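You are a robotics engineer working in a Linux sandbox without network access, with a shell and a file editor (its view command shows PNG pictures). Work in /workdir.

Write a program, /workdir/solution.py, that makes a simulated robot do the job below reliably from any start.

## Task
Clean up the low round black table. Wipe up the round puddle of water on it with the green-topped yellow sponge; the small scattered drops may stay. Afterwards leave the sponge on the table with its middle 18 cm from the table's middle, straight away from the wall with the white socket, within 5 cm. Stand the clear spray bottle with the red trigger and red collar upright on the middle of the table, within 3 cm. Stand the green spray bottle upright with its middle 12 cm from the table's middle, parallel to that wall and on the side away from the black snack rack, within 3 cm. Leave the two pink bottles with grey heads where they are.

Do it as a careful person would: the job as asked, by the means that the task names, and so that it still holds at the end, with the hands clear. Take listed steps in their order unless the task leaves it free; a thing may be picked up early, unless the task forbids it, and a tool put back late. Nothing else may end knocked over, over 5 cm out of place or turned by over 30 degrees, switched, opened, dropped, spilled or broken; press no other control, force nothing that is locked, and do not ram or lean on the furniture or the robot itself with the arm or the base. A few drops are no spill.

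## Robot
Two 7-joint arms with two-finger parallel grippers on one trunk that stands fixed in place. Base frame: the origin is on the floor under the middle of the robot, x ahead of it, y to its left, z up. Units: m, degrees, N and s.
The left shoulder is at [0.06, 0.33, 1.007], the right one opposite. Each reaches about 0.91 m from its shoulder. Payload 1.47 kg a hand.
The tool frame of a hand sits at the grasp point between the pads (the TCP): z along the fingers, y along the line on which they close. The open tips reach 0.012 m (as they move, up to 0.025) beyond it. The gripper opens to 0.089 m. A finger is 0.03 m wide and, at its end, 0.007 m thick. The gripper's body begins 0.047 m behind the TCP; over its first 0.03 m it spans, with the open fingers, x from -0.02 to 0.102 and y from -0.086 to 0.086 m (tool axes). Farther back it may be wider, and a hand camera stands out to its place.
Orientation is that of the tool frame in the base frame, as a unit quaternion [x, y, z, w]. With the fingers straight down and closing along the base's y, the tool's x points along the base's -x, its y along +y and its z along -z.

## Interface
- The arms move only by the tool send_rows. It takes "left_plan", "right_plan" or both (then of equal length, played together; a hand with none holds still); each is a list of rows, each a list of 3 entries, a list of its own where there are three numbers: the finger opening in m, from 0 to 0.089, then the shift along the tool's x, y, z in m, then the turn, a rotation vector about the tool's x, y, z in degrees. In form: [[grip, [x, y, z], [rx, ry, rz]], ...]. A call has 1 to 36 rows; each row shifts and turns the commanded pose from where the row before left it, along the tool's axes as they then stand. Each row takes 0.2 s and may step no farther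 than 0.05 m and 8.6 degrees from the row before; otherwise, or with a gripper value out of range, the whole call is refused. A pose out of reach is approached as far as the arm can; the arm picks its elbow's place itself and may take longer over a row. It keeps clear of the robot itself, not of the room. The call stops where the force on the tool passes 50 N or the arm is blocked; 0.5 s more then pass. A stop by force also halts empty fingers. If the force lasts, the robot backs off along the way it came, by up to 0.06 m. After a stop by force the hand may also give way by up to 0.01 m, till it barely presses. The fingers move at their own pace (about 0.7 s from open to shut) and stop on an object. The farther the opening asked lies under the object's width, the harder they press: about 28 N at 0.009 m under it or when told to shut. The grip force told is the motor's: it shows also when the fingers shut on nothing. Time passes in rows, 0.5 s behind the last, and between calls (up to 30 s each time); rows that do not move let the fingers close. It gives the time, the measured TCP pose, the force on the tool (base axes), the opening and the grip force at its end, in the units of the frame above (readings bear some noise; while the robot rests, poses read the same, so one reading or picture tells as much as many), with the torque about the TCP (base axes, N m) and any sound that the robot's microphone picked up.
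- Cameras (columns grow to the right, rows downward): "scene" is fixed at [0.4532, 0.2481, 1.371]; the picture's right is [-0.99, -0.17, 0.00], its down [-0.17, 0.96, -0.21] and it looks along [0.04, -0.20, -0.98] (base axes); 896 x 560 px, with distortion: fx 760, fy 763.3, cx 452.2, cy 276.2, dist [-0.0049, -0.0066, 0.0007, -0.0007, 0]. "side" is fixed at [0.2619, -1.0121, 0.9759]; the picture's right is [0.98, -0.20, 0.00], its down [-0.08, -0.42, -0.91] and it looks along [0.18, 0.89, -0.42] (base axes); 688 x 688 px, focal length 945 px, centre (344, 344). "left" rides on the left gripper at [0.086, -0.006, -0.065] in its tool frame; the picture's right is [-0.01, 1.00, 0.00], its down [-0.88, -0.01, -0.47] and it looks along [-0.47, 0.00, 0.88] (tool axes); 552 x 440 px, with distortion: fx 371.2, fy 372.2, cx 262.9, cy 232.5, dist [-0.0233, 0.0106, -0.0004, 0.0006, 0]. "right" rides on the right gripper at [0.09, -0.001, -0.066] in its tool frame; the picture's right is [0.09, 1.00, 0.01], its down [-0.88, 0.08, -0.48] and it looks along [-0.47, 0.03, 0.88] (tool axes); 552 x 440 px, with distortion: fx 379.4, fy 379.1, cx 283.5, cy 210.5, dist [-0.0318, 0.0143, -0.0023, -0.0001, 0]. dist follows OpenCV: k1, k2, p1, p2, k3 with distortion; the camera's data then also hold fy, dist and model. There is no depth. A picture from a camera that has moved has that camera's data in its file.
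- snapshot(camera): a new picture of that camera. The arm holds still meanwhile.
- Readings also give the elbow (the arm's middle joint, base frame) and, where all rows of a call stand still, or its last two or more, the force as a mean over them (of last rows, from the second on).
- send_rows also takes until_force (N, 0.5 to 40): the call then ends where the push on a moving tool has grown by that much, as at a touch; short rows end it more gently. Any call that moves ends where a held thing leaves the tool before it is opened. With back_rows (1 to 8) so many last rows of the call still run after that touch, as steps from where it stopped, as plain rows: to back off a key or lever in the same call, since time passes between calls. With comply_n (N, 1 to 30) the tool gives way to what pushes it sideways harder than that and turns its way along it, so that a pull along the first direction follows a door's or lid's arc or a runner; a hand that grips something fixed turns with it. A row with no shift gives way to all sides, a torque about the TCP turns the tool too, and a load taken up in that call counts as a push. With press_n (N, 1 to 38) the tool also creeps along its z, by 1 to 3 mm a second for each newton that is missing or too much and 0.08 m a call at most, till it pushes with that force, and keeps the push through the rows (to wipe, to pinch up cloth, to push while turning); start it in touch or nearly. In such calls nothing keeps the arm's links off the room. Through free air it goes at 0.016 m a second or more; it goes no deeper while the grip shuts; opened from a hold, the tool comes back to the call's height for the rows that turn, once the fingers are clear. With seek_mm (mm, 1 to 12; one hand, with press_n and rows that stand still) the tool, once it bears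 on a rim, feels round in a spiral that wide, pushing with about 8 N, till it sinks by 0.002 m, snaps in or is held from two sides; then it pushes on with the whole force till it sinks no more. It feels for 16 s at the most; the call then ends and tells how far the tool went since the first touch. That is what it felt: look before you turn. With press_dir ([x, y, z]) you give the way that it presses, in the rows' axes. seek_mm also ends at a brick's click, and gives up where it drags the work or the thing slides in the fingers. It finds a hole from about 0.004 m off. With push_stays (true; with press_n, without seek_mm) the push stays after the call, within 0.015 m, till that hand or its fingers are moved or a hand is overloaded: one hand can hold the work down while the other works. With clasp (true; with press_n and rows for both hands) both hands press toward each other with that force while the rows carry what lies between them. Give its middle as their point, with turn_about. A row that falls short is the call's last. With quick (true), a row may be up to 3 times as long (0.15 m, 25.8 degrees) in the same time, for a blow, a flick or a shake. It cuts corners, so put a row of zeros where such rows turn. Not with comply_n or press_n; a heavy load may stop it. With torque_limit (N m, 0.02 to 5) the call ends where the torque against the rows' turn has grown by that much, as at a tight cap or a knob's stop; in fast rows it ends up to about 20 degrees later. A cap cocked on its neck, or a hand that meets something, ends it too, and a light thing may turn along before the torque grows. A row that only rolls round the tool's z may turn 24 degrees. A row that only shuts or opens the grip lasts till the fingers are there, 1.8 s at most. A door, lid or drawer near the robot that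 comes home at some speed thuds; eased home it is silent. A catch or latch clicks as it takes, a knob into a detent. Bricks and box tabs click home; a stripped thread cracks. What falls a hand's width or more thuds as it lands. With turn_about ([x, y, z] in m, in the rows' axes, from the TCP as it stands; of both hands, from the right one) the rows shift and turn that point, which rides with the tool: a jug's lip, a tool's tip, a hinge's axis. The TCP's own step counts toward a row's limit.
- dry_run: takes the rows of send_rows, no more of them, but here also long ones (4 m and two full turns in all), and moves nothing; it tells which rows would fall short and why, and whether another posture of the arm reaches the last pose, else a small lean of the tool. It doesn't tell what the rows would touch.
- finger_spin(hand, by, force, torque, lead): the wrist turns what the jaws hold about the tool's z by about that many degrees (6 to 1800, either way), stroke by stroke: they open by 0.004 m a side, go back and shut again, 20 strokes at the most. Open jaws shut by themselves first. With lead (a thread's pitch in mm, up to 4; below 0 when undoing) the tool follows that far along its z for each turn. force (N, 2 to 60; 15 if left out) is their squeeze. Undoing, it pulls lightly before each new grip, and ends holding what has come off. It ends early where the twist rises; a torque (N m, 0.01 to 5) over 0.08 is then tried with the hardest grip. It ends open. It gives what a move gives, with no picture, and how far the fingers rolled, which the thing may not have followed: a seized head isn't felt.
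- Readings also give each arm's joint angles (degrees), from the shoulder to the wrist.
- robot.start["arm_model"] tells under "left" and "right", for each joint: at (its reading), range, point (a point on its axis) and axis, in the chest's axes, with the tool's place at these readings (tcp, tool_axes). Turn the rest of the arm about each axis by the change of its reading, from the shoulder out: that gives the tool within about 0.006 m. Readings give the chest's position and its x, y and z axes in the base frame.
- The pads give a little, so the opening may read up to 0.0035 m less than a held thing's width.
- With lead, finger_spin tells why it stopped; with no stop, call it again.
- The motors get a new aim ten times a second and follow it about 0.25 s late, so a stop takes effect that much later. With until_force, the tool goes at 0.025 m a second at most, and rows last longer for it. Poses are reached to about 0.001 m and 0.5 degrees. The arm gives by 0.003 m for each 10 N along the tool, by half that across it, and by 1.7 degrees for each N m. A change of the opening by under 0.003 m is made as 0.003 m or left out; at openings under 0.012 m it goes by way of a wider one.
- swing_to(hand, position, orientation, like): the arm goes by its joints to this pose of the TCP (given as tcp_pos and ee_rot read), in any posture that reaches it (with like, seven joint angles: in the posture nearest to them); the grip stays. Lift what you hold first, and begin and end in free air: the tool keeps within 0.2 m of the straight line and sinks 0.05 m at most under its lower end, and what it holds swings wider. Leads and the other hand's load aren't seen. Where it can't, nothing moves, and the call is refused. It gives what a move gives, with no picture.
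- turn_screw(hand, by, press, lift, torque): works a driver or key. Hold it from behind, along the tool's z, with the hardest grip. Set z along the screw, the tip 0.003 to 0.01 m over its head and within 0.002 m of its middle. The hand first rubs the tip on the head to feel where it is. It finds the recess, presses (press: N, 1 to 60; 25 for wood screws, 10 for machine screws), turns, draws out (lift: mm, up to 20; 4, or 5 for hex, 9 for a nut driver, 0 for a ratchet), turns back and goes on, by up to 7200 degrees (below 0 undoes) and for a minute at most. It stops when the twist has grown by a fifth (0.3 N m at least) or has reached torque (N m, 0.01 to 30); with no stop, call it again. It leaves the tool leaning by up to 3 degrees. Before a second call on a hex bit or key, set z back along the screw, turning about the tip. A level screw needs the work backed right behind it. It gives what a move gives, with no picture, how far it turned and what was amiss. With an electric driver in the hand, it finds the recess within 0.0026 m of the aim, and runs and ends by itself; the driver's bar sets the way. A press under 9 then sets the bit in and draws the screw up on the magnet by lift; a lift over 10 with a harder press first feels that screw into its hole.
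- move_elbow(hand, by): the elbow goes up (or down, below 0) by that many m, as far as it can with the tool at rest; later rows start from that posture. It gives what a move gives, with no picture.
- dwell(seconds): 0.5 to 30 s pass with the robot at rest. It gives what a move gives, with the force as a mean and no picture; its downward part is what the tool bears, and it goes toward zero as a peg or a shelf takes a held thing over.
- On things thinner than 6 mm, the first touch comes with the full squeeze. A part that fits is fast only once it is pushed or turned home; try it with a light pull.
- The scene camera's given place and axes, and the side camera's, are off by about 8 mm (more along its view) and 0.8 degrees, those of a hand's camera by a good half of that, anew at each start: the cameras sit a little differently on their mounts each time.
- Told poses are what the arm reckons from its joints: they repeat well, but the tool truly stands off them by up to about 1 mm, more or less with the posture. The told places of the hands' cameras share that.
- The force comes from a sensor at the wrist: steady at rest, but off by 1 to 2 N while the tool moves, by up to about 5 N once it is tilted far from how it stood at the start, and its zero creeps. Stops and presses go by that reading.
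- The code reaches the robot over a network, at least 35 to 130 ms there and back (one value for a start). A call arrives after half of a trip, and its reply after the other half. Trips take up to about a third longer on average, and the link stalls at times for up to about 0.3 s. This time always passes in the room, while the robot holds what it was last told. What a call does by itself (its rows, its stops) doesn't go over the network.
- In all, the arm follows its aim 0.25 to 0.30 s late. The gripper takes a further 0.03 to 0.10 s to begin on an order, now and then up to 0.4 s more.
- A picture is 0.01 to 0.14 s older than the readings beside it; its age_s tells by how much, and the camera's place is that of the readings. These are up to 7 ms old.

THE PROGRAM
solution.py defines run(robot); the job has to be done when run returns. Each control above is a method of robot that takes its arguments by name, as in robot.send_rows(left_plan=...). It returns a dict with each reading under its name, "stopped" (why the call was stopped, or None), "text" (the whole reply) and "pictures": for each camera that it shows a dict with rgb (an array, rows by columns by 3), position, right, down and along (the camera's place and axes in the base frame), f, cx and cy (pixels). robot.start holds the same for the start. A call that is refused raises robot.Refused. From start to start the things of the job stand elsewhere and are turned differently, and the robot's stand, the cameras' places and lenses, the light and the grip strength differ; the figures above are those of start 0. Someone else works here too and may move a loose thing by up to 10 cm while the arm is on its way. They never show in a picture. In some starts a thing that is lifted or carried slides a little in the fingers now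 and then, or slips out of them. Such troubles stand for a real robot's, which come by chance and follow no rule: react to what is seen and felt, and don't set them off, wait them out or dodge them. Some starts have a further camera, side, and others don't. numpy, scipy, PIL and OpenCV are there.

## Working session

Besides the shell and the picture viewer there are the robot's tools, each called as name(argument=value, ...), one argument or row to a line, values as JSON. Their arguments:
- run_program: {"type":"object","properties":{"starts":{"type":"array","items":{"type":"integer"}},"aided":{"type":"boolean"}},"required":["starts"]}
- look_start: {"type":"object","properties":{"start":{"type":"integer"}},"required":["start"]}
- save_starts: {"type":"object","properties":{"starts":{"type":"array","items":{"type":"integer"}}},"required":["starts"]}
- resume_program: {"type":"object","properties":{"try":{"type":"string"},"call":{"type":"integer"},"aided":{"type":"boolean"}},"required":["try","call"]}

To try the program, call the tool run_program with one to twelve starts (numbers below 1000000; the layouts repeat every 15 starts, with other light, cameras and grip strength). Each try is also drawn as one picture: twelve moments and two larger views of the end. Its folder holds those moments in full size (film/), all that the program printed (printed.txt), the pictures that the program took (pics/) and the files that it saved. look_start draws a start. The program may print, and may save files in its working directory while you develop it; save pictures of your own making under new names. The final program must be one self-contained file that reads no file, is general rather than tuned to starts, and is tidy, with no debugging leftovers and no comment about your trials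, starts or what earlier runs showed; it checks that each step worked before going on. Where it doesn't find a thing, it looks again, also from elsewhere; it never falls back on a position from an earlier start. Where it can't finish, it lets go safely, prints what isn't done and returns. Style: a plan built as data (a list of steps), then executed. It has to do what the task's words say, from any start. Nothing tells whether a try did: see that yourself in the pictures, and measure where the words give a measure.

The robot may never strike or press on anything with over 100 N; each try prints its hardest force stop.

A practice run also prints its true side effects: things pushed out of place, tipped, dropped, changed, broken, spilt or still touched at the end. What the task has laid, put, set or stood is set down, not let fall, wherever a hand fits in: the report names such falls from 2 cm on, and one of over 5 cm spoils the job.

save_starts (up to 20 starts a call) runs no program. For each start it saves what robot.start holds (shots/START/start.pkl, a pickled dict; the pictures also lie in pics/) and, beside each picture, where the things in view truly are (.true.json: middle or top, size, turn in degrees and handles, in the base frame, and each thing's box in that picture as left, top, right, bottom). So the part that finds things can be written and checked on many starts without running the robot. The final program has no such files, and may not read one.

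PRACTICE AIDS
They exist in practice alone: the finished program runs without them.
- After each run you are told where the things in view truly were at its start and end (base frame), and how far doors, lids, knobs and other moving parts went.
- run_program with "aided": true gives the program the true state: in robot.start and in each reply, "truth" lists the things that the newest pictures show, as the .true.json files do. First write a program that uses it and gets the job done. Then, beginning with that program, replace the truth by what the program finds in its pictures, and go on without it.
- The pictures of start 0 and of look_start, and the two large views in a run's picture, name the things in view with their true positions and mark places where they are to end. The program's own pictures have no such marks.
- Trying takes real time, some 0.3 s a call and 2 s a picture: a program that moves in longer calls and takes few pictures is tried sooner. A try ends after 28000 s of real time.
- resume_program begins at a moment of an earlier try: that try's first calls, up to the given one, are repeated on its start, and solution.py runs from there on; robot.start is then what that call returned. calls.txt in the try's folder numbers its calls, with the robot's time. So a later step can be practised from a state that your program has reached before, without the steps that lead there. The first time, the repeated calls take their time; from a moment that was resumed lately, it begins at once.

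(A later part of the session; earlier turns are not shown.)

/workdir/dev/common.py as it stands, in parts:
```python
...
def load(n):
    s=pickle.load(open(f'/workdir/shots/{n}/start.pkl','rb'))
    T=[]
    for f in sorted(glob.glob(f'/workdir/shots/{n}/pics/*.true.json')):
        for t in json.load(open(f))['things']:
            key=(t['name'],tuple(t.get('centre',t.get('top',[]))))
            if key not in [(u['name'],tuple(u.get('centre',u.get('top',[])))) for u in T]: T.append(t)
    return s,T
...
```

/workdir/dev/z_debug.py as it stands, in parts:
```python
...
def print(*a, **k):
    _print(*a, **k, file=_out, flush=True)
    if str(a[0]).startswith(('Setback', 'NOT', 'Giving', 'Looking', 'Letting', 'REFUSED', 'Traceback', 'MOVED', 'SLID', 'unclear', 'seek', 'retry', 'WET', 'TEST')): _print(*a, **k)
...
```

run_program(
  starts=[103,61001,72014,83027,94040,105053,116066,127079],
)

```text
start 103: the program ran to its end; ended at 195 s after 121 calls; force stops 0; side effects: none; picture: runs/011_start103/film.png
truly, at the start (base frame, m): sponge middle [0.503, -0.15, 0.321]; round table top [0.57, 0.104, 0.305], turned -46.0 degrees; green spray bottle middle [0.299, 0.104, 0.376], turned -41.0 degrees; clear spray bottle middle [0.659, -0.139, 0.374], turned -48.0 degrees; red-collared spray head middle [0.654, -0.133, 0.403], turned -48.0 degrees; clear bottle's nozzle middle [0.622, -0.098, 0.482], turned to 90.0 degrees (shut 0.0, open 90.0); trigger middle [0.629, -0.105, 0.45], turned to -0.0 degrees (shut 0.0, open 20.0); pink-collared spray head middle [0.657, 0.33, 0.403], turned -46.0 degrees; trigger middle [0.631, 0.357, 0.45], turned to -0.0 degrees (shut 0.0, open 20.0); pink bottle's nozzle middle [0.764, 0.22, 0.482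], turned to 90.0 degrees (shut 0.0, open 90.0); trigger middle [0.77, 0.213, 0.45], turned to -0.0 degrees (shut 0.0, open 20.0); pink spray bottle middle [0.663, 0.324, 0.374], turned -46.0 degrees; hooded spray head middle [0.294, 0.109, 0.409], turned -41.0 degrees; pink-collared spray head middle [0.796, 0.186, 0.403], turned -46.0 degrees; green bottle's nozzle middle [0.254, 0.143, 0.488], turned to 90.0 degrees (shut 0.0, open 90.0); trigger middle [0.261, 0.137, 0.454], turned to -0.0 degrees (shut 0.0, open 20.0)
truly, at the end (base frame, m): sponge middle [0.438, -0.024, 0.321]; round table top [0.57, 0.104, 0.305], turned -46.0 degrees; green spray bottle middle [0.485, 0.189, 0.376], turned -40.0 degrees; clear spray bottle middle [0.57, 0.102, 0.374], turned 22.0 degrees; green bottle's nozzle middle [0.44, 0.227, 0.488], turned to 90.0 degrees (shut 0.0, open 90.0); pink bottle's nozzle middle [0.624, 0.364, 0.482], turned to 90.0 degrees (shut 0.0, open 90.0)
truly, parts that move: clear bottle's nozzle turns from 0 (shut) to 90 (open) degrees: 90 at the start, 90 to 90 on the way, 90 at the end; trigger turns from 0 (shut) to 20 (open) degrees: -0 at the start, -0 to -0 on the way, -0 at the end; trigger turns from 0 (shut) to 20 (open) degrees: -0 at the start, -0 to -0 on the way, -0 at the end; pink bottle's nozzle turns from 0 (shut) to 90 (open) degrees: 90 at the start, 90 to 90 on the way, 90 at the end; trigger turns from 0 (shut) to 20 (open) degrees: -0 at the start, -0 to -0 on the way, -0 at the end; green bottle's nozzle turns from 0 (shut) to 90 (open) degrees: 90 at the start, 90 to 90 on the way, 90 at the end; trigger turns from 0 (shut) to 20 (open) degrees: -0 at the start, -0 to -0 on the way, -0 at the end; pink bottle's nozzle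 turns from 0 (shut) to 90 (open) degrees: 90 at the start, 90 to 90 on the way, 90 at the end

start 61001: the program ran to its end; ended at 200 s after 136 calls; force stops 0; side effects: none; picture: runs/011_start61001/film.png
truly, at the start (base frame, m): sponge middle [0.495, -0.164, 0.315]; round table top [0.56, 0.108, 0.299], turned -45.0 degrees; green spray bottle middle [0.303, 0.1, 0.37], turned -45.0 degrees; clear spray bottle middle [0.656, -0.118, 0.368], turned -41.0 degrees; pink bottle's nozzle middle [0.612, 0.368, 0.476], turned to 90.0 degrees (shut 0.0, open 90.0); pink-collared spray head middle [0.645, 0.334, 0.397], turned -45.0 degrees; clear bottle's nozzle middle [0.614, -0.082, 0.476], turned to 90.0 degrees (shut 0.0, open 90.0); trigger middle [0.619, 0.361, 0.444], turned to -0.0 degrees (shut 0.0, open 20.0); red-collared spray head middle [0.65, -0.112, 0.397], turned -41.0 degrees; trigger middle [0.621, -0.088, 0.444], turned to -0.0 degrees (shut 0.0, open 20.0); pink spray bottle middle [0.651, 0.328, 0.368], turned -45.0 degrees; pink bottle's nozzle middle [0.753, 0.225, 0.476], turned to 90.0 degrees (shut 0.0, open 90.0); trigger middle [0.759, 0.218, 0.444], turned to -0.0 degrees (shut 0.0, open 20.0); hooded spray head middle [0.298, 0.105, 0.402], turned -45.0 degrees; pink-collared spray head middle [0.786, 0.192, 0.397], turned -45.0 degrees; green bottle's nozzle middle [0.261, 0.142, 0.482], turned to 90.0 degrees (shut 0.0, open 90.0)
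truly, at the end (base frame, m): sponge middle [0.427, -0.021, 0.315]; round table top [0.56, 0.108, 0.299], turned -45.0 degrees; green spray bottle middle [0.476, 0.192, 0.37], turned 0.0 degrees; clear spray bottle middle [0.557, 0.104, 0.368], turned 29.0 degrees; pink bottle's nozzle middle [0.612, 0.368, 0.476], turned to 90.0 degrees (shut 0.0, open 90.0)
truly, parts that move: pink bottle's nozzle turns from 0 (shut) to 90 (open) degrees: 90 at the start, 90 to 90 on the way, 90 at the end; clear bottle's nozzle turns from 0 (shut) to 90 (open) degrees: 90 at the start, 90 to 90 on the way, 90 at the end; trigger turns from 0 (shut) to 20 (open) degrees: -0 at the start, -0 to -0 on the way, -0 at the end; trigger turns from 0 (shut) to 20 (open) degrees: -0 at the start, -0 to -0 on the way, -0 at the end; pink bottle's nozzle turns from 0 (shut) to 90 (open) degrees: 90 at the start, 90 to 90 on the way, 90 at the end; trigger turns from 0 (shut) to 20 (open) degrees: -0 at the start, -0 to -0 on the way, -0 at the end; green bottle's nozzle turns from 0 (shut) to 90 (open) degrees: 90 at the start, 90 to 90 on the way, 90 at the end; trigger turns from 0 (shut) to 20 (open) degrees: -0 at the start, -0 to -0 on the way, -0 at the end

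start 72014: the program ran to its end; ended at 218 s after 135 calls; force stops 0; side effects: none; picture: runs/011_start72014/film.png
truly, at the start (base frame, m): sponge middle [0.492, -0.137, 0.312]; round table top [0.555, 0.127, 0.295], turned -44.0 degrees; green spray bottle middle [0.293, 0.121, 0.366], turned -49.0 degrees; clear spray bottle middle [0.64, -0.106, 0.365], turned -44.0 degrees; pink bottle's nozzle middle [0.6, 0.388, 0.472], turned to 90.0 degrees (shut 0.0, open 90.0); pink-collared spray head middle [0.634, 0.355, 0.393], turned -44.0 degrees; trigger middle [0.607, 0.381, 0.44], turned to -0.0 degrees (shut 0.0, open 20.0); clear bottle's nozzle middle [0.6, -0.067, 0.472], turned to 90.0 degrees (shut 0.0, open 90.0); pink bottle's nozzle middle [0.744, 0.249, 0.472], turned to 90.0 degrees (shut 0.0, open 90.0); red-collared spray head middle [0.634, -0.1, 0.393], turned -44.0 degrees; trigger middle [0.607, -0.074, 0.44], turned to -0.0 degrees (shut 0.0, open 20.0); trigger middle [0.751, 0.242, 0.44], turned to -0.0 degrees (shut 0.0, open 20.0); pink spray bottle middle [0.639, 0.35, 0.365], turned -44.0 degrees; pink-collared spray head middle [0.778, 0.216, 0.393], turned -44.0 degrees; pink spray bottle middle [0.783, 0.211, 0.365], turned -44.0 degrees; hooded spray head middle [0.288, 0.127, 0.399], turned -49.0 degrees
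truly, at the end (base frame, m): sponge middle [0.429, -0.004, 0.312]; round table top [0.555, 0.127, 0.295], turned -44.0 degrees; green spray bottle middle [0.469, 0.208, 0.366], turned -49.0 degrees; clear spray bottle middle [0.553, 0.126, 0.365], turned 26.0 degrees; green bottle's nozzle middle [0.43, 0.253, 0.478], turned to 90.0 degrees (shut 0.0, open 90.0); trigger middle [0.436, 0.246, 0.444], turned to -0.0 degrees (shut 0.0, open 20.0)
truly, parts that move: pink bottle's nozzle turns from 0 (shut) to 90 (open) degrees: 90 at the start, 90 to 90 on the way, 90 at the end; trigger turns from 0 (shut) to 20 (open) degrees: -0 at the start, -0 to -0 on the way, -0 at the end; clear bottle's nozzle turns from 0 (shut) to 90 (open) degrees: 90 at the start, 90 to 90 on the way, 90 at the end; pink bottle's nozzle turns from 0 (shut) to 90 (open) degrees: 90 at the start, 90 to 90 on the way, 90 at the end; trigger turns from 0 (shut) to 20 (open) degrees: -0 at the start, -0 to -0 on the way, -0 at the end; trigger turns from 0 (shut) to 20 (open) degrees: -0 at the start, -0 to -0 on the way, -0 at the end; pink bottle's nozzle turns from 0 (shut) to 90 (open) degrees: 90 at the start, 90 to 90 on the way, 90 at the end; trigger turns from 0 (shut) to 20 (open) degrees: -0 at the start, -0 to -0 on the way, -0 at the end
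Setback in 'stand the green spray bottle 12 cm from the middle, away from the rack': the left arm did not get there: out of reach.

start 83027: the program ran to its end; ended at 192 s after 120 calls; force stops 0; side effects: none; picture: runs/011_start83027/film.png
truly, at the start (base frame, m): sponge middle [0.514, -0.109, 0.311]; round table top [0.563, 0.169, 0.294], turned -45.0 degrees; green spray bottle middle [0.298, 0.156, 0.365], turned -46.0 degrees; clear spray bottle middle [0.646, -0.07, 0.364], turned -42.0 degrees; pink bottle's nozzle middle [0.611, 0.43, 0.471], turned to 90.0 degrees (shut 0.0, open 90.0); pink-collared spray head middle [0.645, 0.397, 0.392], turned -45.0 degrees; trigger middle [0.618, 0.423, 0.439], turned to -0.0 degrees (shut 0.0, open 20.0); clear bottle's nozzle middle [0.606, -0.033, 0.471], turned to 90.0 degrees (shut 0.0, open 90.0); trigger middle [0.613, -0.04, 0.439], turned to -0.0 degrees (shut 0.0, open 20.0); red-collared spray head middle [0.64, -0.065, 0.392], turned -42.0 degrees; pink bottle's nozzle middle [0.754, 0.289, 0.471], turned to 90.0 degrees (shut 0.0, open 90.0); trigger middle [0.761, 0.282, 0.439], turned to -0.0 degrees (shut 0.0, open 20.0); pink spray bottle middle [0.651, 0.391, 0.364], turned -45.0 degrees; pink-collared spray head middle [0.787, 0.256, 0.392], turned -45.0 degrees; pink spray bottle middle [0.793, 0.25, 0.364], turned -45.0 degrees; hooded spray head middle [0.293, 0.162, 0.398], turned -46.0 degrees
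truly, at the end (base frame, m): sponge middle [0.437, 0.04, 0.311]; round table top [0.563, 0.169, 0.294], turned -45.0 degrees; green spray bottle middle [0.476, 0.249, 0.365], turned -25.0 degrees; clear spray bottle middle [0.563, 0.168, 0.364], turned 28.0 degrees; green bottle's nozzle middle [0.422, 0.274, 0.477], turned to 90.0 degrees (shut 0.0, open 90.0)
truly, parts that move: pink bottle's nozzle turns from 0 (shut) to 90 (open) degrees: 90 at the start, 90 to 90 on the way, 90 at the end; trigger turns from 0 (shut) to 20 (open) degrees: -0 at the start, -0 to -0 on the way, -0 at the end; clear bottle's nozzle turns from 0 (shut) to 90 (open) degrees: 90 at the start, 90 to 90 on the way, 90 at the end; trigger turns from 0 (shut) to 20 (open) degrees: -0 at the start, -0 to -0 on the way, -0 at the end; pink bottle's nozzle turns from 0 (shut) to 90 (open) degrees: 90 at the start, 90 to 90 on the way, 90 at the end; trigger turns from 0 (shut) to 20 (open) degrees: -0 at the start, -0 to -0 on the way, -0 at the end; green bottle's nozzle turns from 0 (shut) to 90 (open) degrees: 90 at the start, 90 to 90 on the way, 90 at the end; trigger turns from 0 (shut) to 20 (open) degrees: -0 at the start, -0 to -0 on the way, -0 at the end

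start 94040: the program ran to its end; ended at 199 s after 124 calls; force stops 0; side effects: none; picture: runs/011_start94040/film.png
truly, at the start (base frame, m): sponge middle [0.505, -0.167, 0.317]; round table top [0.592, 0.099, 0.3], turned -48.0 degrees; green spray bottle middle [0.328, 0.113, 0.371], turned -48.0 degrees; clear spray bottle middle [0.669, -0.147, 0.37], turned -43.0 degrees; hooded spray head middle [0.323, 0.119, 0.404], turned -48.0 degrees; green bottle's nozzle middle [0.288, 0.158, 0.484], turned to 90.0 degrees (shut 0.0, open 90.0); trigger middle [0.294, 0.151, 0.449], turned to -0.0 degrees (shut 0.0, open 20.0); clear bottle's nozzle middle [0.629, -0.11, 0.477], turned to 90.0 degrees (shut 0.0, open 90.0); pink bottle's nozzle middle [0.655, 0.357, 0.477], turned to 90.0 degrees (shut 0.0, open 90.0); red-collared spray head middle [0.663, -0.141, 0.398], turned -43.0 degrees; trigger middle [0.636, -0.116, 0.446], turned to -0.0 degrees (shut 0.0, open 20.0); pink-collared spray head middle [0.686, 0.322, 0.398], turned -48.0 degrees; trigger middle [0.661, 0.35, 0.446], turned to -0.0 degrees (shut 0.0, open 20.0); pink spray bottle middle [0.692, 0.316, 0.37], turned -48.0 degrees; pink bottle's nozzle middle [0.789, 0.208, 0.477], turned to 90.0 degrees (shut 0.0, open 90.0); trigger middle [0.795, 0.201, 0.446], turned to -0.0 degrees (shut 0.0, open 20.0)
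truly, at the end (base frame, m): sponge middle [0.458, -0.016, 0.317]; round table top [0.592, 0.099, 0.3], turned -48.0 degrees; green spray bottle middle [0.513, 0.188, 0.371], turned -48.0 degrees; clear spray bottle middle [0.592, 0.101, 0.37], turned 27.0 degrees; green bottle's nozzle middle [0.473, 0.233, 0.484], turned to 90.0 degrees (shut 0.0, open 90.0)
truly, parts that move: green bottle's nozzle turns from 0 (shut) to 90 (open) degrees: 90 at the start, 90 to 90 on the way, 90 at the end; trigger turns from 0 (shut) to 20 (open) degrees: -0 at the start, -0 to -0 on the way, -0 at the end; clear bottle's nozzle turns from 0 (shut) to 90 (open) degrees: 90 at the start, 90 to 90 on the way, 90 at the end; pink bottle's nozzle turns from 0 (shut) to 90 (open) degrees: 90 at the start, 90 to 90 on the way, 90 at the end; trigger turns from 0 (shut) to 20 (open) degrees: -0 at the start, -0 to -0 on the way, -0 at the end; trigger turns from 0 (shut) to 20 (open) degrees: -0 at the start, -0 to -0 on the way, -0 at the end; pink bottle's nozzle turns from 0 (shut) to 90 (open) degrees: 90 at the start, 90 to 90 on the way, 90 at the end; trigger turns from 0 (shut) to 20 (open) degrees: -0 at the start, -0 to -0 on the way, -0 at the end

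start 105053: the program ran to its end; ended at 318 s after 454 calls; force stops 0; side effects: none; picture: runs/011_start105053/film.png
truly, at the start (base frame, m): sponge middle [0.503, -0.174, 0.311]; round table top [0.549, 0.089, 0.295], turned -44.0 degrees; green spray bottle middle [0.29, 0.074, 0.366], turned -42.0 degrees; clear spray bottle middle [0.653, -0.135, 0.364], turned -42.0 degrees; red-collared spray head middle [0.647, -0.13, 0.393], turned -42.0 degrees; clear bottle's nozzle middle [0.612, -0.098, 0.471], turned to 90.0 degrees (shut 0.0, open 90.0); trigger middle [0.619, -0.105, 0.44], turned to -0.0 degrees (shut 0.0, open 20.0); pink bottle's nozzle middle [0.593, 0.35, 0.471], turned to 90.0 degrees (shut 0.0, open 90.0); pink-collared spray head middle [0.627, 0.318, 0.393], turned -44.0 degrees; trigger middle [0.6, 0.344, 0.44], turned to -0.0 degrees (shut 0.0, open 20.0); pink bottle's nozzle middle [0.738, 0.212, 0.471], turned to 90.0 degrees (shut 0.0, open 90.0); trigger middle [0.745, 0.205, 0.44], turned to -0.0 degrees (shut 0.0, open 20.0); hooded spray head middle [0.285, 0.079, 0.398], turned -42.0 degrees; pink-collared spray head middle [0.772, 0.18, 0.393], turned -44.0 degrees; green bottle's nozzle middle [0.246, 0.115, 0.478], turned to 90.0 degrees (shut 0.0, open 90.0); trigger middle [0.253, 0.108, 0.443], turned to -0.0 degrees (shut 0.0, open 20.0)
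truly, at the end (base frame, m): sponge middle [0.424, -0.043, 0.311]; round table top [0.549, 0.089, 0.295], turned -44.0 degrees; green spray bottle middle [0.464, 0.169, 0.366], turned -142.0 degrees; clear spray bottle middle [0.539, 0.079, 0.364], turned 41.0 degrees; pink bottle's nozzle middle [0.593, 0.35, 0.471], turned to 90.0 degrees (shut 0.0, open 90.0); trigger middle [0.6, 0.344, 0.44], turned to -0.0 degrees (shut 0.0, open 20.0)
truly, parts that move: clear bottle's nozzle turns from 0 (shut) to 90 (open) degrees: 90 at the start, 90 to 90 on the way, 90 at the end; trigger turns from 0 (shut) to 20 (open) degrees: -0 at the start, -0 to -0 on the way, -0 at the end; pink bottle's nozzle turns from 0 (shut) to 90 (open) degrees: 90 at the start, 90 to 90 on the way, 90 at the end; trigger turns from 0 (shut) to 20 (open) degrees: -0 at the start, -0 to -0 on the way, -0 at the end; pink bottle's nozzle turns from 0 (shut) to 90 (open) degrees: 90 at the start, 90 to 90 on the way, 90 at the end; trigger turns from 0 (shut) to 20 (open) degrees: -0 at the start, -0 to -0 on the way, -0 at the end; green bottle's nozzle turns from 0 (shut) to 90 (open) degrees: 90 at the start, 90 to 90 on the way, 90 at the end; trigger turns from 0 (shut) to 20 (open) degrees: -0 at the start, -0 to -0 on the way, -0 at the end

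start 116066: the program ran to its end; ended at 203 s after 136 calls; force stops 0; side effects: none; picture: runs/011_start116066/film.png
truly, at the start (base frame, m): sponge middle [0.495, -0.164, 0.315]; round table top [0.56, 0.108, 0.299], turned -45.0 degrees; green spray bottle middle [0.303, 0.1, 0.37], turned -45.0 degrees; clear spray bottle middle [0.656, -0.118, 0.368], turned -41.0 degrees; red-collared spray head middle [0.65, -0.112, 0.397], turned -41.0 degrees; clear bottle's nozzle middle [0.614, -0.082, 0.476], turned to 90.0 degrees (shut 0.0, open 90.0); trigger middle [0.621, -0.088, 0.444], turned to -0.0 degrees (shut 0.0, open 20.0); pink-collared spray head middle [0.645, 0.334, 0.397], turned -45.0 degrees; pink bottle's nozzle middle [0.612, 0.368, 0.476], turned to 90.0 degrees (shut 0.0, open 90.0); trigger middle [0.619, 0.361, 0.444], turned to -0.0 degrees (shut 0.0, open 20.0); pink bottle's nozzle middle [0.753, 0.225, 0.476], turned to 90.0 degrees (shut 0.0, open 90.0); trigger middle [0.759, 0.218, 0.444], turned to -0.0 degrees (shut 0.0, open 20.0); pink-collared spray head middle [0.786, 0.192, 0.397], turned -45.0 degrees; pink spray bottle middle [0.651, 0.328, 0.368], turned -45.0 degrees; pink spray bottle middle [0.791, 0.186, 0.368], turned -45.0 degrees; hooded spray head middle [0.298, 0.105, 0.402], turned -45.0 degrees
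truly, at the end (base frame, m): sponge middle [0.432, -0.024, 0.315]; round table top [0.56, 0.108, 0.299], turned -45.0 degrees; green spray bottle middle [0.477, 0.191, 0.37], turned 0.0 degrees; clear spray bottle middle [0.56, 0.109, 0.368], turned 29.0 degrees; pink bottle's nozzle middle [0.612, 0.368, 0.476], turned to 90.0 degrees (shut 0.0, open 90.0)
truly, parts that move: clear bottle's nozzle turns from 0 (shut) to 90 (open) degrees: 90 at the start, 90 to 90 on the way, 90 at the end; trigger turns from 0 (shut) to 20 (open) degrees: -0 at the start, -0 to -0 on the way, -0 at the end; pink bottle's nozzle turns from 0 (shut) to 90 (open) degrees: 90 at the start, 90 to 90 on the way, 90 at the end; trigger turns from 0 (shut) to 20 (open) degrees: -0 at the start, -0 to -0 on the way, -0 at the end; pink bottle's nozzle turns from 0 (shut) to 90 (open) degrees: 90 at the start, 90 to 90 on the way, 90 at the end; trigger turns from 0 (shut) to 20 (open) degrees: -0 at the start, -0 to -0 on the way, -0 at the end; green bottle's nozzle turns from 0 (shut) to 90 (open) degrees: 90 at the start, 90 to 90 on the way, 90 at the end; trigger turns from 0 (shut) to 20 (open) degrees: -0 at the start, -0 to -0 on the way, -0 at the end

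start 127079: the program ran to its end; ended at 199 s after 141 calls; force stops 0; side effects: none; picture: runs/011_start127079/film.png
truly, at the start (base frame, m): sponge middle [0.492, -0.137, 0.312]; round table top [0.555, 0.127, 0.295], turned -44.0 degrees; green spray bottle middle [0.293, 0.121, 0.366], turned -49.0 degrees; clear spray bottle middle [0.64, -0.106, 0.365], turned -44.0 degrees; clear bottle's nozzle middle [0.6, -0.067, 0.472], turned to 90.0 degrees (shut 0.0, open 90.0); red-collared spray head middle [0.634, -0.1, 0.393], turned -44.0 degrees; trigger middle [0.607, -0.074, 0.44], turned to -0.0 degrees (shut 0.0, open 20.0); pink-collared spray head middle [0.634, 0.355, 0.393], turned -44.0 degrees; trigger middle [0.607, 0.381, 0.44], turned to -0.0 degrees (shut 0.0, open 20.0); pink bottle's nozzle middle [0.744, 0.249, 0.472], turned to 90.0 degrees (shut 0.0, open 90.0); hooded spray head middle [0.288, 0.127, 0.399], turned -49.0 degrees; trigger middle [0.751, 0.242, 0.44], turned to -0.0 degrees (shut 0.0, open 20.0); green bottle's nozzle middle [0.253, 0.167, 0.478], turned to 90.0 degrees (shut 0.0, open 90.0); trigger middle [0.26, 0.159, 0.444], turned to -0.0 degrees (shut 0.0, open 20.0); pink spray bottle middle [0.639, 0.35, 0.365], turned -44.0 degrees; pink-collared spray head middle [0.778, 0.216, 0.393], turned -44.0 degrees
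truly, at the end (base frame, m): sponge middle [0.427, -0.005, 0.312]; round table top [0.555, 0.127, 0.295], turned -44.0 degrees; green spray bottle middle [0.466, 0.208, 0.366], turned 21.0 degrees; clear spray bottle middle [0.552, 0.124, 0.365], turned 26.0 degrees; pink bottle's nozzle middle [0.6, 0.388, 0.472], turned to 90.0 degrees (shut 0.0, open 90.0); trigger middle [0.607, 0.381, 0.44], turned to -0.0 degrees (shut 0.0, open 20.0)
truly, parts that move: clear bottle's nozzle turns from 0 (shut) to 90 (open) degrees: 90 at the start, 90 to 90 on the way, 90 at the end; trigger turns from 0 (shut) to 20 (open) degrees: -0 at the start, -0 to -0 on the way, -0 at the end; trigger turns from 0 (shut) to 20 (open) degrees: -0 at the start, -0 to -0 on the way, -0 at the end; pink bottle's nozzle turns from 0 (shut) to 90 (open) degrees: 90 at the start, 90 to 90 on the way, 90 at the end; trigger turns from 0 (shut) to 20 (open) degrees: -0 at the start, -0 to -0 on the way, -0 at the end; green bottle's nozzle turns from 0 (shut) to 90 (open) degrees: 90 at the start, 90 to 90 on the way, 90 at the end; trigger turns from 0 (shut) to 20 (open) degrees: -0 at the start, -0 to -0 on the way, -0 at the end; pink bottle's nozzle turns from 0 (shut) to 90 (open) degrees: 90 at the start, 90 to 90 on the way, 90 at the end
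```

```bash
cd /workdir/runs && grep -n -B7 -A14 '^Setback' 011_start72014/trace.txt | cut -c1-220; echo ======; grep -v '#dry' 011_start105053/trace.txt | cut -c1-135 | sed -n 13,75p; grep -c '#dry' 011_*/trace.txt; grep '#dry' 011_start105053/trace.txt | sed 's/[0-9.]\+ m and [0-9.]\+ deg.*//' | sort | uniq -c | sort -rn | head
```

```text
52-  #dry left hand would fall short: row 8 (row 8: the arm would meet the other arm; short by 0.009 m and 0.0 degrees; no clear posture reaches the last pose f
53-  #dry left hand would fall short: row 8 (row 8: the arm would meet the other arm; short by 0.01 m and 0.0 degrees; no clear posture reaches the last pose fr
54-grasp left [  0.293   0.123   0.479 132.    -10.   ] -> [  0.465   0.211   0.479 132.    -10.   ] twist 0 cost 0.13 fails 4
55-  #97 t163.3 r n20 [ 0.363 -0.505  0.638] F [0.1, 0.5, 0.1] w 0.0803 0.0 j [-36  32   0 147 -29   1 -32] 
56-  #98 t167.0 l n15 [0.292 0.123 0.596] F [-0.6, -0.1, 0.0] w 0.08 0.1 j [-10  75  52 146  54 -57 -84] 
57-  #101 t170.4 l n6 [0.291 0.125 0.538] F [-0.7, -0.5, 0.1] w 0.08 0.0 j [ 19  64  22 146  24 -41 -42] 
58-  #104 t172.3 l n15 [0.29  0.124 0.538] F [-0.5, -0.3, 0.2] w 0.08 0.0 j [ 19  64  22 146  24 -41 -42] 
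59:Setback in 'stand the green spray bottle 12 cm from the middle, away from the rack': the left arm did not get there: out of reach.
60-  #106 t176.2 l n16 [0.285 0.599 0.637] F [-0.4, -0.2, -0.1] w 0.08 0.1 j [-55  32   0 147 -25   0 -80] 
61-grasp left [  0.29    0.124   0.48  130.96    0.   ] -> [  0.465   0.211   0.48  130.96    0.   ] twist 0 cost -0.4 fails 0
62-  #109 t181.9 l n15 [0.291 0.123 0.595] F [-0.4, 0.1, 0.0] w 0.08 0.0 j [ 39  42  10 149  33 -12 -35] 
63-  #112 t184.5 l n6 [0.291 0.124 0.54 ] F [-0.8, -0.2, 0.2] w 0.08 0.1 j [ 35  55  12 143  28 -20 -35] 
64-  #115 t189.1 l n16 [0.29  0.124 0.48 ] F [-0.6, 0.0, 0.2] w 0.08 0.1 j [ 34  68  11 134  25 -23 -34] 
65-last look [-0.002   0.0023  0.    ] 0.0
66-  #117 t192.4 l n9 [0.29  0.124 0.48 ] F [-0.7, -0.1, 0.1] w 0.0288 0.0 j [ 34  68  11 134  25 -23 -34] 
67-  #118 t193.8 l n3 [0.29  0.124 0.48 ] F [-0.6, 0.0, 0.2] w 0.0251 27.9 j [ 34  68  11 134  25 -23 -34] 
68-  #119 t195.8 l n7 [0.29  0.124 0.52 ] F [-0.4, 0.0, -0.6] w 0.0251 27.4 j [ 36  59  11 140  27 -21 -34] 
69-  #123 t200.5 l n17 [0.464 0.211 0.52 ] F [-0.7, -0.1, -0.6] w 0.0248 27.3 j [ 18  59   1 122  14  -2 -45] 
70-  #125 t205.8 l n29 [0.465 0.211 0.48 ] F [-0.6, 0.2, 0.6] w 0.0248 28.3 j [ 18  67   1 116  14  -4 -45] ['stopped in row 23 (left hand): the force on the tool changed by as much as was a']
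71-  #126 t206.9 l n9 [0.465 0.211 0.48 ] F [-0.3, -0.4, 0.8] w 0.0248 27.4 j [ 18  67   1 116  14  -4 -45] ['stopped in row 2 (left hand): the force on the tool changed by as much as was as']
72-  #127 t208.3 l n3 [0.465 0.211 0.48 ] F [-0.5, -0.5, 0.4] w 0.0329 0.1 j [ 18  67   1 116  14  -4 -45] 
73-  #128 t210.0 l n3 [0.465 0.211 0.48 ] F [-0.5, -0.4, 0.5] w 0.0797 0.1 j [ 18  67   1 116  14  -4 -45] 
======
grasp right [   0.504   -0.175    0.329 -245.04    15.   ] -> [   0.372   -0.031    0.329 -245.04    15.   ] twist 0 cost 0.19 fails 0
  #28 t59.1 r n28 [ 0.503 -0.175  0.596] F [-0.2, 0.2, -0.1] w 0.0847 0.1 j [ 34  51 -17 114  62  32  31] 
  #31 t64.5 r n12 [ 0.502 -0.177  0.389] F [-0.1, 0.1, -0.1] w 0.0847 0.0 j [26 88 -8 82 67 25 26] 
  #34 t69.0 r n15 [ 0.503 -0.174  0.33 ] F [0.1, -0.1, -0.1] w 0.0847 0.0 j [ 25 101  -8  66  64  26  30] 
last look [0. 0. 0.] -1.0
  #36 t71.7 r n9 [ 0.503 -0.174  0.33 ] F [-0.2, -0.3, 0.4] w 0.0639 0.8 j [ 25 101  -8  66  64  26  30] 
  #37 t73.9 r n3 [ 0.504 -0.174  0.331] F [-0.2, -0.3, 3.6] w 0.0517 5.8 j [ 25 101  -8  66  64  26  30] 
  #38 t76.0 r n7 [ 0.504 -0.174  0.37 ] F [-0.1, 0.0, -0.2] w 0.0507 5.0 j [27 92 -9 77 68 26 27] 
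  #42 t80.7 r n16 [ 0.372 -0.03   0.369] F [0.2, 0.1, -0.1] w 0.0507 4.3 j [39 90  7 85 81  8 24] 
  #44 t85.7 r n28 [ 0.372 -0.03   0.333] F [0.1, -0.1, 1.2] w 0.0513 5.0 j [41 97  5 77 78  9 27] ['stopped in row 21 (right hand): the
  #45 t87.0 r n10 [ 0.372 -0.03   0.332] F [-0.2, -0.1, 2.5] w 0.0513 5.9 j [42 97  4 77 77 10 29] ['stopped in row 3 (right hand): the
  #46 t93.3 r n28 [ 0.391 -0.064  0.329] F [2.4, -0.6, 4.6] w 0.0517 5.5 j [35 97  6 78 76 10 24] 
  #47 t95.4 r n7 [ 0.387 -0.064  0.365] F [0.1, 0.0, -0.4] w 0.0507 4.6 j [33 90  7 86 77  8 21] 
  #51 t100.0 r n15 [ 0.519 -0.174  0.37 ] F [0.0, 0.2, -0.4] w 0.0507 4.9 j [21 92  2 77 83 10 48] 
wet 0 of 2573
  #56 t104.5 r n14 [ 0.423 -0.044  0.369] F [0.1, -0.2, -0.4] w 0.0507 4.6 j [ 34  94  11  74 112  -2  29] 
  #58 t109.6 r n28 [ 0.423 -0.043  0.333] F [0.1, -0.2, 1.3] w 0.0513 5.1 j [ 32 102  14  66  97  -3  41] ['stopped in row 21 (right ha
  #59 t110.8 r n10 [ 0.423 -0.043  0.331] F [0.0, -0.1, 2.6] w 0.0513 5.9 j [ 32 102  14  65 102  -4  35] ['stopped in row 3 (right han
  #60 t112.2 r n10 [ 0.424 -0.043  0.33 ] F [0.1, 0.2, 3.5] w 0.0517 5.9 j [ 32 102  15  66  95  -4  42] ['stopped in row 4 (right hand
  #61 t113.7 r n3 [ 0.423 -0.044  0.33 ] F [0.1, 0.2, -0.1] w 0.0683 0.2 j [ 32 103  15  66  95  -4  41] 
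  #62 t115.2 r n3 [ 0.423 -0.044  0.33 ] F [0.1, 0.2, -0.1] w 0.0857 0.1 j [ 32 103  15  66  95  -4  41] 
  #63 t117.1 r n6 [ 0.423 -0.043  0.38 ] F [0.2, 0.1, -0.2] w 0.0857 0.2 j [ 34  92  10  76 117  -2  25] 
  #64 t119.3 r n8 [ 0.422 -0.043  0.596] F [0.0, 0.2, -0.2] w 0.0857 0.1 j [ 20  55  24 109 118 -13  23] 
grasp right [   0.653   -0.136    0.477 -362.      30.   ] -> [   0.546    0.084    0.477 -317.      30.   ] twist 140 cost 6.0 fails 1
  #238 t152.3 r n14 [ 0.653 -0.135  0.594] F [0.0, 0.0, -0.2] w 0.0802 0.0 j [ 33  73 -10  68 156 -15  57] 
  #241 t154.8 r n6 [ 0.652 -0.136  0.537] F [0.2, 0.2, -0.1] w 0.0802 0.0 j [ 34  83 -11  60 154 -14  60] 
  #244 t159.5 r n16 [ 0.654 -0.136  0.477] F [0.0, 0.0, -0.1] w 0.0802 0.1 j [ 30  99  -7  39 150 -19  61] 
last look [0.0021 0.0012 0.    ] 0.0
  #246 t163.8 r n9 [ 0.653 -0.136  0.477] F [0.2, 0.1, -0.2] w 0.0224 0.4 j [ 31  98  -8  40 151 -19  62] 
  #247 t165.2 r n3 [ 0.653 -0.136  0.477] F [-0.1, -0.2, -0.1] w 0.0173 27.5 j [ 31  98  -8  40 151 -19  62] 
  #248 t167.3 r n7 [ 0.653 -0.137  0.517] F [-0.1, 0.0, -1.0] w 0.0173 27.7 j [ 33  87 -11  56 152 -14  63] 
  #253 t172.9 r n20 [0.546 0.084 0.516] F [-0.2, 0.2, -1.1] w 0.0173 28.3 j [ 41  84   9  60 126 -10  48] 
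  #255 t178.0 r n28 [0.545 0.085 0.477] F [-0.1, -0.3, 0.1] w 0.0173 27.5 j [ 40  93  14  50 119 -12  50] ['stopped in row 21 (right ha
  #256 t179.2 r n9 [0.545 0.084 0.477] F [0.1, -0.4, 0.4] w 0.0173 28.3 j [ 38  94  16  50 118 -12  49] ['stopped in row 2 (right hand)
  #257 t180.6 r n3 [0.545 0.084 0.477] F [0.1, 0.1, -0.2] w 0.0269 0.0 j [ 38  94  16  50 118 -12  49] 
  #258 t182.3 r n3 [0.545 0.084 0.477] F [0.0, 0.1, -0.2] w 0.0796 0.1 j [ 38  94  16  50 118 -12  49] 
  #259 t184.2 r n6 [0.546 0.084 0.528] F [-0.1, 0.1, -0.2] w 0.0796 0.0 j [ 41  82   9  63 126  -9  49] 
  #260 t185.7 r n4 [0.546 0.084 0.596] F [0.0, 0.0, -0.1] w 0.0796 0.1 j [ 39  70  10  74 127 -11  48] 
grasp right [   0.288    0.075    0.481 -222.       0.   ] -> [   0.459    0.172    0.481 -222.       0.   ] twist 0 cost 0.28 fails 11
  #275 t195.2 r n18 [0.288 0.076 0.596] F [0.1, 0.0, -0.3] w 0.0796 0.1 j [ 30  79  52  89 105 -53 -27] 
  #278 t197.9 r n6 [0.289 0.076 0.541] F [0.0, 0.0, -0.2] w 0.0796 0.1 j [ 33  86  49  82 102 -50 -28] 
  #281 t202.5 r n15 [0.289 0.076 0.481] F [0.2, 0.1, -0.1] w 0.0796 0.1 j [ 37  94  47  72 100 -47 -32] 
last look [-0.0017  0.0015  0.    ] 0.0
  #283 t206.6 r n9 [0.289 0.076 0.481] F [0.3, 0.0, 0.1] w 0.0289 0.1 j [ 37  94  47  72 100 -47 -32] 
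  #284 t208.0 r n3 [0.289 0.076 0.481] F [0.1, 0.1, 0.0] w 0.0252 27.4 j [ 37  94  47  72 100 -47 -32] 
  #285 t210.3 r n8 [0.289 0.076 0.521] F [0.1, 0.0, -1.2] w 0.0252 28.1 j [ 34  89  48  79 102 -49 -30] 
  #303 t218.5 r n29 [0.29  0.077 0.481] F [0.3, -0.2, 0.2] w 0.0248 28.1 j [ 37  95  47  71 101 -48 -33] ['stopped in row 23 (right han
  #304 t219.7 r n9 [0.29  0.077 0.481] F [0.0, 0.0, 0.0] w 0.0248 28.2 j [ 37  95  47  71 101 -48 -33] ['stopped in row 3 (right hand):
  #305 t221.2 r n3 [0.29  0.077 0.481] F [0.2, 0.1, -0.1] w 0.0326 0.0 j [ 37  95  47  71 101 -48 -33] 
  #306 t222.8 r n3 [0.29  0.077 0.481] F [0.2, 0.1, -0.2] w 0.0802 0.0 j [ 37  95  47  71 101 -48 -33] 
  #307 t224.7 r n6 [0.29  0.077 0.531] F [0.2, 0.0, -0.2] w 0.0802 0.0 j [ 34  87  48  81 102 -49 -29] 
  #308 t226.2 r n4 [0.289 0.077 0.596] F [0.3, 0.0, -0.3] w 0.0802 0.1 j [ 30  78  52  89 106 -52 -28] 
grasp right [   0.288    0.076    0.479 -222.       0.   ] -> [   0.306   -0.002    0.479 -222.       0.   ] twist 0 cost 4.88 fails 0
  #312 t231.3 r n4 [0.289 0.076 0.596] F [0.1, 0.1, -0.2] w 0.0802 0.1 j [ 31  78  51  89 105 -53 -28] 
  #315 t234.0 r n6 [0.289 0.077 0.538] F [0.0, 0.1, -0.2] w 0.0802 0.0 j [ 34  86  48  82 102 -50 -28] 
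  #318 t238.5 r n15 [0.288 0.077 0.48 ] F [0.3, -0.1, 0.1] w 0.0802 0.1 j [ 37  95  47  71 101 -47 -32] 
last look [-0.0033  0.003   0.    ] 0.0
  #320 t241.3 r n9 [0.288 0.077 0.48 ] F [0.1, -0.1, -0.2] w 0.0289 0.1 j [ 37  95  47  71 101 -47 -32] 
  #321 t242.8 r n3 [0.288 0.077 0.48 ] F [0.0, -0.1, 0.0] w 0.0252 28.1 j [ 37  95  47  71 101 -47 -32] 
  #322 t244.9 r n7 [0.288 0.077 0.519] F [0.3, -0.1, -1.0] w 0.0252 28.0 j [ 35  88  47  79 102 -48 -29] 
  #326 t248.2 r n9 [ 0.305 -0.002  0.52 ] F [0.2, -0.1, -1.3] w 0.0252 28.4 j [ 26  79  41 100  95 -40 -18] 
  #328 t253.5 r n29 [ 0.305 -0.001  0.48 ] F [0.1, -0.1, -0.1] w 0.0252 28.0 j [ 29  85  38  95  93 -38 -18] ['stopped in row 23 (right
  #329 t254.6 r n9 [ 0.305 -0.002  0.48 ] F [0.3, -0.1, -0.1] w 0.0252 28.0 j [ 28  85  38  95  93 -38 -18] ['stopped in row 2 (right h
011_start103/trace.txt:0
011_start105053/trace.txt:288
011_start116066/trace.txt:16
011_start127079/trace.txt:23
011_start61001/trace.txt:16
011_start72014/trace.txt:4
011_start83027/trace.txt:0
011_start94040/trace.txt:4
    101   #dry right hand would fall short: row 3, 4, 5, 6, 7, 8 (row 3: the arm is stretched; short by 
     20   #dry left hand would fall short: row 4, 5, 6, 7, 8, 9, 10 (row 4: the arm would meet the other arm; short by 
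     16   #dry right hand would fall short: row 6, 7 (row 6: the arm is stretched; short by 
     14   #dry right hand would fall short: row 4, 5, 6, 7, 8, 9 (row 4: the arm is stretched; short by 
     11   #dry right hand would fall short: row 9, 10 (row 9: the arm is stretched; short by 
     11   #dry right hand would fall short: row 4, 5, 6, 7, 8 (row 4: the arm is stretched; short by 
     11   #dry right hand would fall short: row 2, 3 (row 2: the arm is stretched; short by 
      8   #dry right hand would fall short: row 4 (row 4: the arm is stretched; short by 
      8   #dry right hand would fall short: row 3, 4, 5, 6 (row 3: the arm is stretched; short by 
      8   #dry left hand would fall short: row 4, 5, 6, 7, 8, 9 (row 4: the arm would meet the other arm; short by 
```

```bash
cd /workdir/runs && grep -v '#dry' 011_start105053/trace.txt | cut -c1-125 | sed -n '1,11p;76,110p'; cd ../dev; python3 - <<'E'
import pickle,glob,numpy as np
log=pickle.load(open('/workdir/runs/011_start105053/log.pkl','rb'))
d=[r for n,k,r in log if n=='dry_run']
print({k:v for k,v in d[0].items() if k!='pictures'}); print(d[30]['text'])
for f in sorted(glob.glob('/workdir/runs/0[01][018]_*/trace.txt')):
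    import re
    out=[]
    for l in open(f):
        if l.startswith('grasp'):
            m=re.findall(r'-?\d+\.?\d*',l); out.append(f"{l.split()[1][0]}({float(m[3]):.0f},{float(m[4]):.0f})")
        m=re.match(r'  #\d+ t\S+ (\w) n\d+ \[(.*?)\].* j \[(.*?)\]',l)
        if m and out and abs(float(m[2].split()[1]))>0.45: out.append(f"P{m[1]}{m[3].split()[4]}")
    print(f[14:-10],' '.join(out))
E
```

```text
  #1 t1.7 l n5 [0.514 0.181 0.727] F [0.0, 0.1, -0.1] w 0.0887 0.0 j [ -13   31   30  125  -30   31 -140] 
  #2 t3.8 r n7 [ 0.591 -0.242  0.727] F [-0.2, -0.1, 0.0] w 0.0887 0.1 j [ -24   42   36  110  -37   40 -146] 
  #6 t9.5 l n16 [0.285 0.598 0.624] F [0.2, 0.1, 0.1] w 0.0887 0.1 j [ -58   36    0  145  -39    0 -139] 
  #8 t12.9 r n13 [ 0.363 -0.504  0.625] F [0.2, 0.1, -0.1] w 0.0887 0.1 j [ -44   36    3  142  -57    2 -134] 
  #11 t18.4 l n19 [ 0.315 -0.02   0.644] F [0.0, 0.1, -0.1] w 0.0887 0.1 j [108  53 -41 126  31  26 -87] 
  #14 t21.0 l n8 [ 0.492 -0.035  0.646] F [0.1, 0.1, -0.1] w 0.0887 0.0 j [  67   56  -29   99   42   36 -106] 
  #17 t26.0 l n20 [0.283 0.598 0.626] F [0.1, 0.0, 0.0] w 0.0887 0.0 j [   3   47  -39  139   88   28 -173] 
  #19 t30.8 r n15 [ 0.46  -0.158  0.646] F [0.0, 0.0, -0.1] w 0.0887 0.0 j [  35   46  -26  137  -55  -35 -151] 
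  #22 t35.1 r n17 [0.464 0.174 0.644] F [0.0, -0.1, -0.1] w 0.0887 0.0 j [ 51  63   1  75  -1  42 -83] 
  #25 t40.3 r n21 [ 0.365 -0.505  0.624] F [-0.2, 0.1, -0.1] w 0.0887 0.0 j [ -33   35   -1  146  -17   -2 -121] 
rise 0.57 0.26
  #330 t256.1 r n3 [ 0.305 -0.002  0.48 ] F [0.2, 0.0, -0.2] w 0.0326 0.0 j [ 28  85  38  95  93 -38 -19] 
  #331 t258.2 r n3 [ 0.305 -0.002  0.48 ] F [0.1, 0.0, -0.2] w 0.0802 0.0 j [ 28  85  38  95  93 -38 -19] 
  #332 t260.2 r n7 [ 0.305 -0.002  0.53 ] F [0.2, 0.0, -0.1] w 0.0802 0.1 j [ 26  77  41 102  96 -40 -19] 
  #333 t261.7 r n4 [ 0.305 -0.002  0.596] F [0.1, 0.0, -0.2] w 0.0802 0.1 j [ 21  69  47 108 102 -44 -22] 
grasp right [   0.305   -0.002    0.479 -222.305   30.   ] -> [   0.453    0.176    0.479 -292.305   30.   ] twist 0 cost 1.4
  #428 t280.2 r n8 [ 0.305 -0.002  0.596] F [0.1, 0.3, 0.0] w 0.0802 0.1 j [ -7  89  62  99 117 -45 -64] 
  #431 t282.7 r n6 [ 0.305 -0.001  0.538] F [0.1, 0.1, 0.2] w 0.0802 0.0 j [ -5  96  59  92 114 -42 -67] 
  #434 t287.3 r n15 [ 0.305 -0.002  0.48 ] F [0.3, 0.1, -0.1] w 0.0802 0.0 j [ -2 106  59  79 113 -44 -75] 
last look [-0.0007  0.0016  0.    ] 0.0
  #436 t290.1 r n9 [ 0.304 -0.002  0.479] F [0.0, 0.0, 0.1] w 0.0289 0.0 j [ -2 106  59  79 113 -44 -75] 
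  #437 t291.6 r n3 [ 0.304 -0.002  0.479] F [0.2, 0.2, 0.1] w 0.0252 27.3 j [ -2 106  59  79 113 -44 -75] 
  #438 t293.9 r n8 [ 0.306 -0.002  0.519] F [-0.1, 0.0, -1.2] w 0.0248 27.8 j [ -4 100  60  87 114 -44 -70] 
  #442 t300.1 r n24 [0.464 0.171 0.52 ] F [0.0, 0.1, -0.9] w 0.0248 27.9 j [ 60  90  -6  47 159 -17  43] 
  #444 t302.9 r n29 [0.464 0.171 0.504] F [-0.1, 0.0, 0.3] w 0.0248 27.5 j [ 60  95  -5  40 158 -18  43] ['stopped in row 10 
  #445 t304.1 r n21 [0.464 0.171 0.504] F [0.0, -0.3, 0.4] w 0.0248 28.0 j [ 59  95  -4  40 157 -19  42] ['stopped in row 3 (
  #446 t305.6 r n3 [0.464 0.171 0.504] F [0.2, -0.1, 0.0] w 0.0326 0.0 j [ 60  94  -4  41 158 -18  43] 
  #447 t307.2 r n3 [0.464 0.171 0.504] F [-0.1, -0.2, -0.1] w 0.0796 0.2 j [ 60  94  -4  41 158 -18  43] 
  #448 t309.3 r n7 [0.464 0.171 0.554] F [-0.1, 0.0, 0.1] w 0.0796 0.2 j [ 60  82  -5  56 158 -15  43] 
  #449 t310.8 r n4 [0.464 0.171 0.596] F [0.1, -0.1, 0.0] w 0.0796 0.0 j [ 61  74  -6  63 158 -16  43] 
  #453 t317.7 r n21 [ 0.363 -0.506  0.638] F [0.0, 0.1, 0.0] w 0.0796 0.1 j [  1  36 -19 142  70  11  58] 
Done: wipe up the puddle with the sponge.
Done: leave the sponge 18 cm from the middle, away from the wall.
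Done: stand the clear spray bottle on the middle.
Done: stand the green spray bottle 12 cm from the middle, away from the rack.
END cpu 45 table (array([0.5478, 0.0862, 0.2959]), 0.3505) wall (46.0, 1.2300651390105486, ({1: 0.0, -1: 0.8276810265811182},
END sponge [ 0.424 -0.044  0.296] 70 1.047
END clear spray bottle [0.54  0.079 0.296] 221 1.001
END green spray bottle [0.463 0.168 0.296] 38 0.998
END pink bottle [0.778 0.173 0.296] 137 0.995
END pink bottle [0.633 0.311 0.296] 136 1.0
{'stopped': None, 'text': 'every row is in reach', 'every row is in reach': ''}
right hand would fall short: row 3, 4, 5, 6, 7, 8 (row 3: the arm is stretched; short by 0.071 m and 32.0 degrees; another posture of the arm reaches the last pose)
008_start1000 r(100,15) r(92,0) Pr126 Pr122 Pr122 Pr122 Pr122 Pr122 r(99,0) Pr82
008_start1001 r(-120,-15) r(-221,-10) l(134,0) Pr26 Pl137
008_start1002 r(-92,0) r(-223,-10) l(131,0) Pr38 Pl124
008_start1003 r(20,0) r(-47,20) l(140,0) Pr-59 Pl125
008_start1004 r(-248,0) r(-224,-20) l(129,0) Pr-34 Pl79
008_start998 r(-65,0) r(-42,10) l(138,0) Pr-62 Pl108
008_start999 r(-239,15) r(-230,0) r(-235,0) Pr-27
010_start101 r(-44,0) r(-40,0) r(-120,-15) Pr-63 l(136,0) l(135,0) Pl-6 r(-120,0) r(-40,10) r(-40,10) l(135,-10) Pr-68 Pl-3
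010_start102 l(128,0) r(-42,0) Pl59 r(-273,0) Pr81 r(-222,0) r(-223,0) r(-232,0) r(-230,0) r(-292,0) Pr86 r(-292,0) Pl71 r(-222,-10) l(309,10) Pr-10 Pl116
010_start103 l(140,0) r(-48,20) Pl61
010_start104 l(130,0) r(-44,0) Pl114 r(-250,0) Pr79 r(-230,0) r(-230,0) Pr50 r(-250,0) r(-224,-20) r(-224,-20) l(130,-10) Pr-42 Pl65
010_start105 l(131,0) r(-55,10) Pl68 r(-142,-15) Pr57 l(311,0) l(311,0) r(-162,-15) Pl67 Pr90 r(-208,0) r(-235,-20) r(-219,-30) l(312,0) Pr-37 Pl121
010_start106 r(-44,0) r(-41,30) r(6,0) Pr-60 r(6,0) r(6,0) Pr-60 r(4,0) r(-41,10) r(5,20) r(-44,0) r(-44,0) Pr-61
011_start103 r(-159,-15) r(-227,-10) l(140,0) Pr26 Pl137
011_start105053 r(-245,15) r(-362,30) r(-222,0) r(-222,0) r(-222,30) Pr70
011_start116066 r(-121,-15) r(-221,-10) l(135,10) Pr19 Pl141
011_start127079 r(-250,0) r(-224,-20) r(-229,-20) Pr-109
011_start61001 r(-120,-15) r(-221,-10) l(134,10) Pr17 Pl136
011_start72014 r(-250,0) r(-224,-20) l(132,-10) Pr-29 Pl-25 l(131,0) Pl-18
011_start83027 r(-99,-15) r(-221,-30) l(132,0) Pr14 Pl127
011_start94040 r(-234,0) r(-222,-20) l(136,-10) Pr-10 Pl69
```

```bash
cd /workdir/dev; cat > strip.py <<'E'
import pickle,sys,numpy as np,cv2
log=pickle.load(open(f'/workdir/runs/{sys.argv[1]}/log.pkl','rb'))
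a,b=int(sys.argv[2]),int(sys.argv[3]); ims=[]
for i,(n,k,r) in enumerate(log):
    if a<=i<=b and n=='snapshot':
        im=cv2.resize(np.asarray(r['pictures'][k['camera']]['rgb'],np.uint8),(414,330),interpolation=cv2.INTER_AREA).copy()
        cv2.putText(im,f"{i} {k['camera']}",(5,18),0,0.6,(255,255,0),2); ims.append(im)
ims=ims[:9]
while len(ims)%3: ims.append(ims[0]*0)
cv2.imwrite(sys.argv[4],np.vstack([np.hstack(ims[i:i+3]) for i in range(0,len(ims),3)])[...,::-1])
E
python3 strip.py 011_start105053 435 451 /tmp/slide1.png
python3 - <<'E'
import pickle,glob,re
# grip height against release height, in every try so far
for f in sorted(glob.glob('/workdir/runs/0[01][016789]_*/trace.txt')):
    held=None; out=[]; last=None
    for l in open(f):
        m=re.match(r'  #\d+ t\S+ (\w) n\d+ \[(.*?)\].* w (\S+) (\S+) j',l)
        if not m: continue
        z=float(m[2].split()[2]); F=float(m[4])
        if held is None and F>4: held=(z,m[1])
        elif held and m[1]==held[1] and F<2: out.append(round((last-held[0])*1000)); held=None
        if held and m[1]==held[1]: last=z
    print(f[14:-10],out,end='; ')
E
```

```text
006_start1 [3, 0, 0]; 007_start0 [-1, 0, 0]; 007_start2 [0, 0, 0]; 007_start3 [1, 0, 1]; 007_start4 [0, 0, 0]; 007_start5 [1, 0, 0]; 007_start6 [0, 0, 0]; 007_start7 [0, 0, 18, 18, 0]; 008_start1000 [1, 1, 0]; 008_start1001 [1, 0, 0]; 008_start1002 [1, 0, 0]; 008_start1003 [1, 1, 0]; 008_start1004 [2, 0, 18]; 008_start998 [-1, 0, -1]; 008_start999 [1, 0, 0]; 009_start20116 [1, 0, 0]; 009_start31207 [2, 0, 1]; 009_start45318 [0, 0, 0]; 009_start52229 [0, 0, 0]; 010_start101 [0, 0, 1, 0, 0, 1, 0, 0]; 010_start102 [0, -1, 0, 0, 0, 1, 1, 1, 0]; 010_start103 [-1, 40]; 010_start104 [1, 0, 1, 30, 0, 1, 1, 0]; 010_start105 [0, 0, 1, 0, 0, 1, 0, 0]; 010_start106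 [0, 0, 2, 1, 1, 0, 0]; 011_start103 [-1, 0, 19]; 011_start105053 [-1, 0, 0, 0, 25]; 011_start116066 [1, 0, 0]; 011_start127079 [2, 0, 0]; 011_start61001 [0, 1, 0]; 011_start72014 [1, 0, 0]; 011_start83027 [1, 0, 0]; 011_start94040 [1, 0, 1]; 
```

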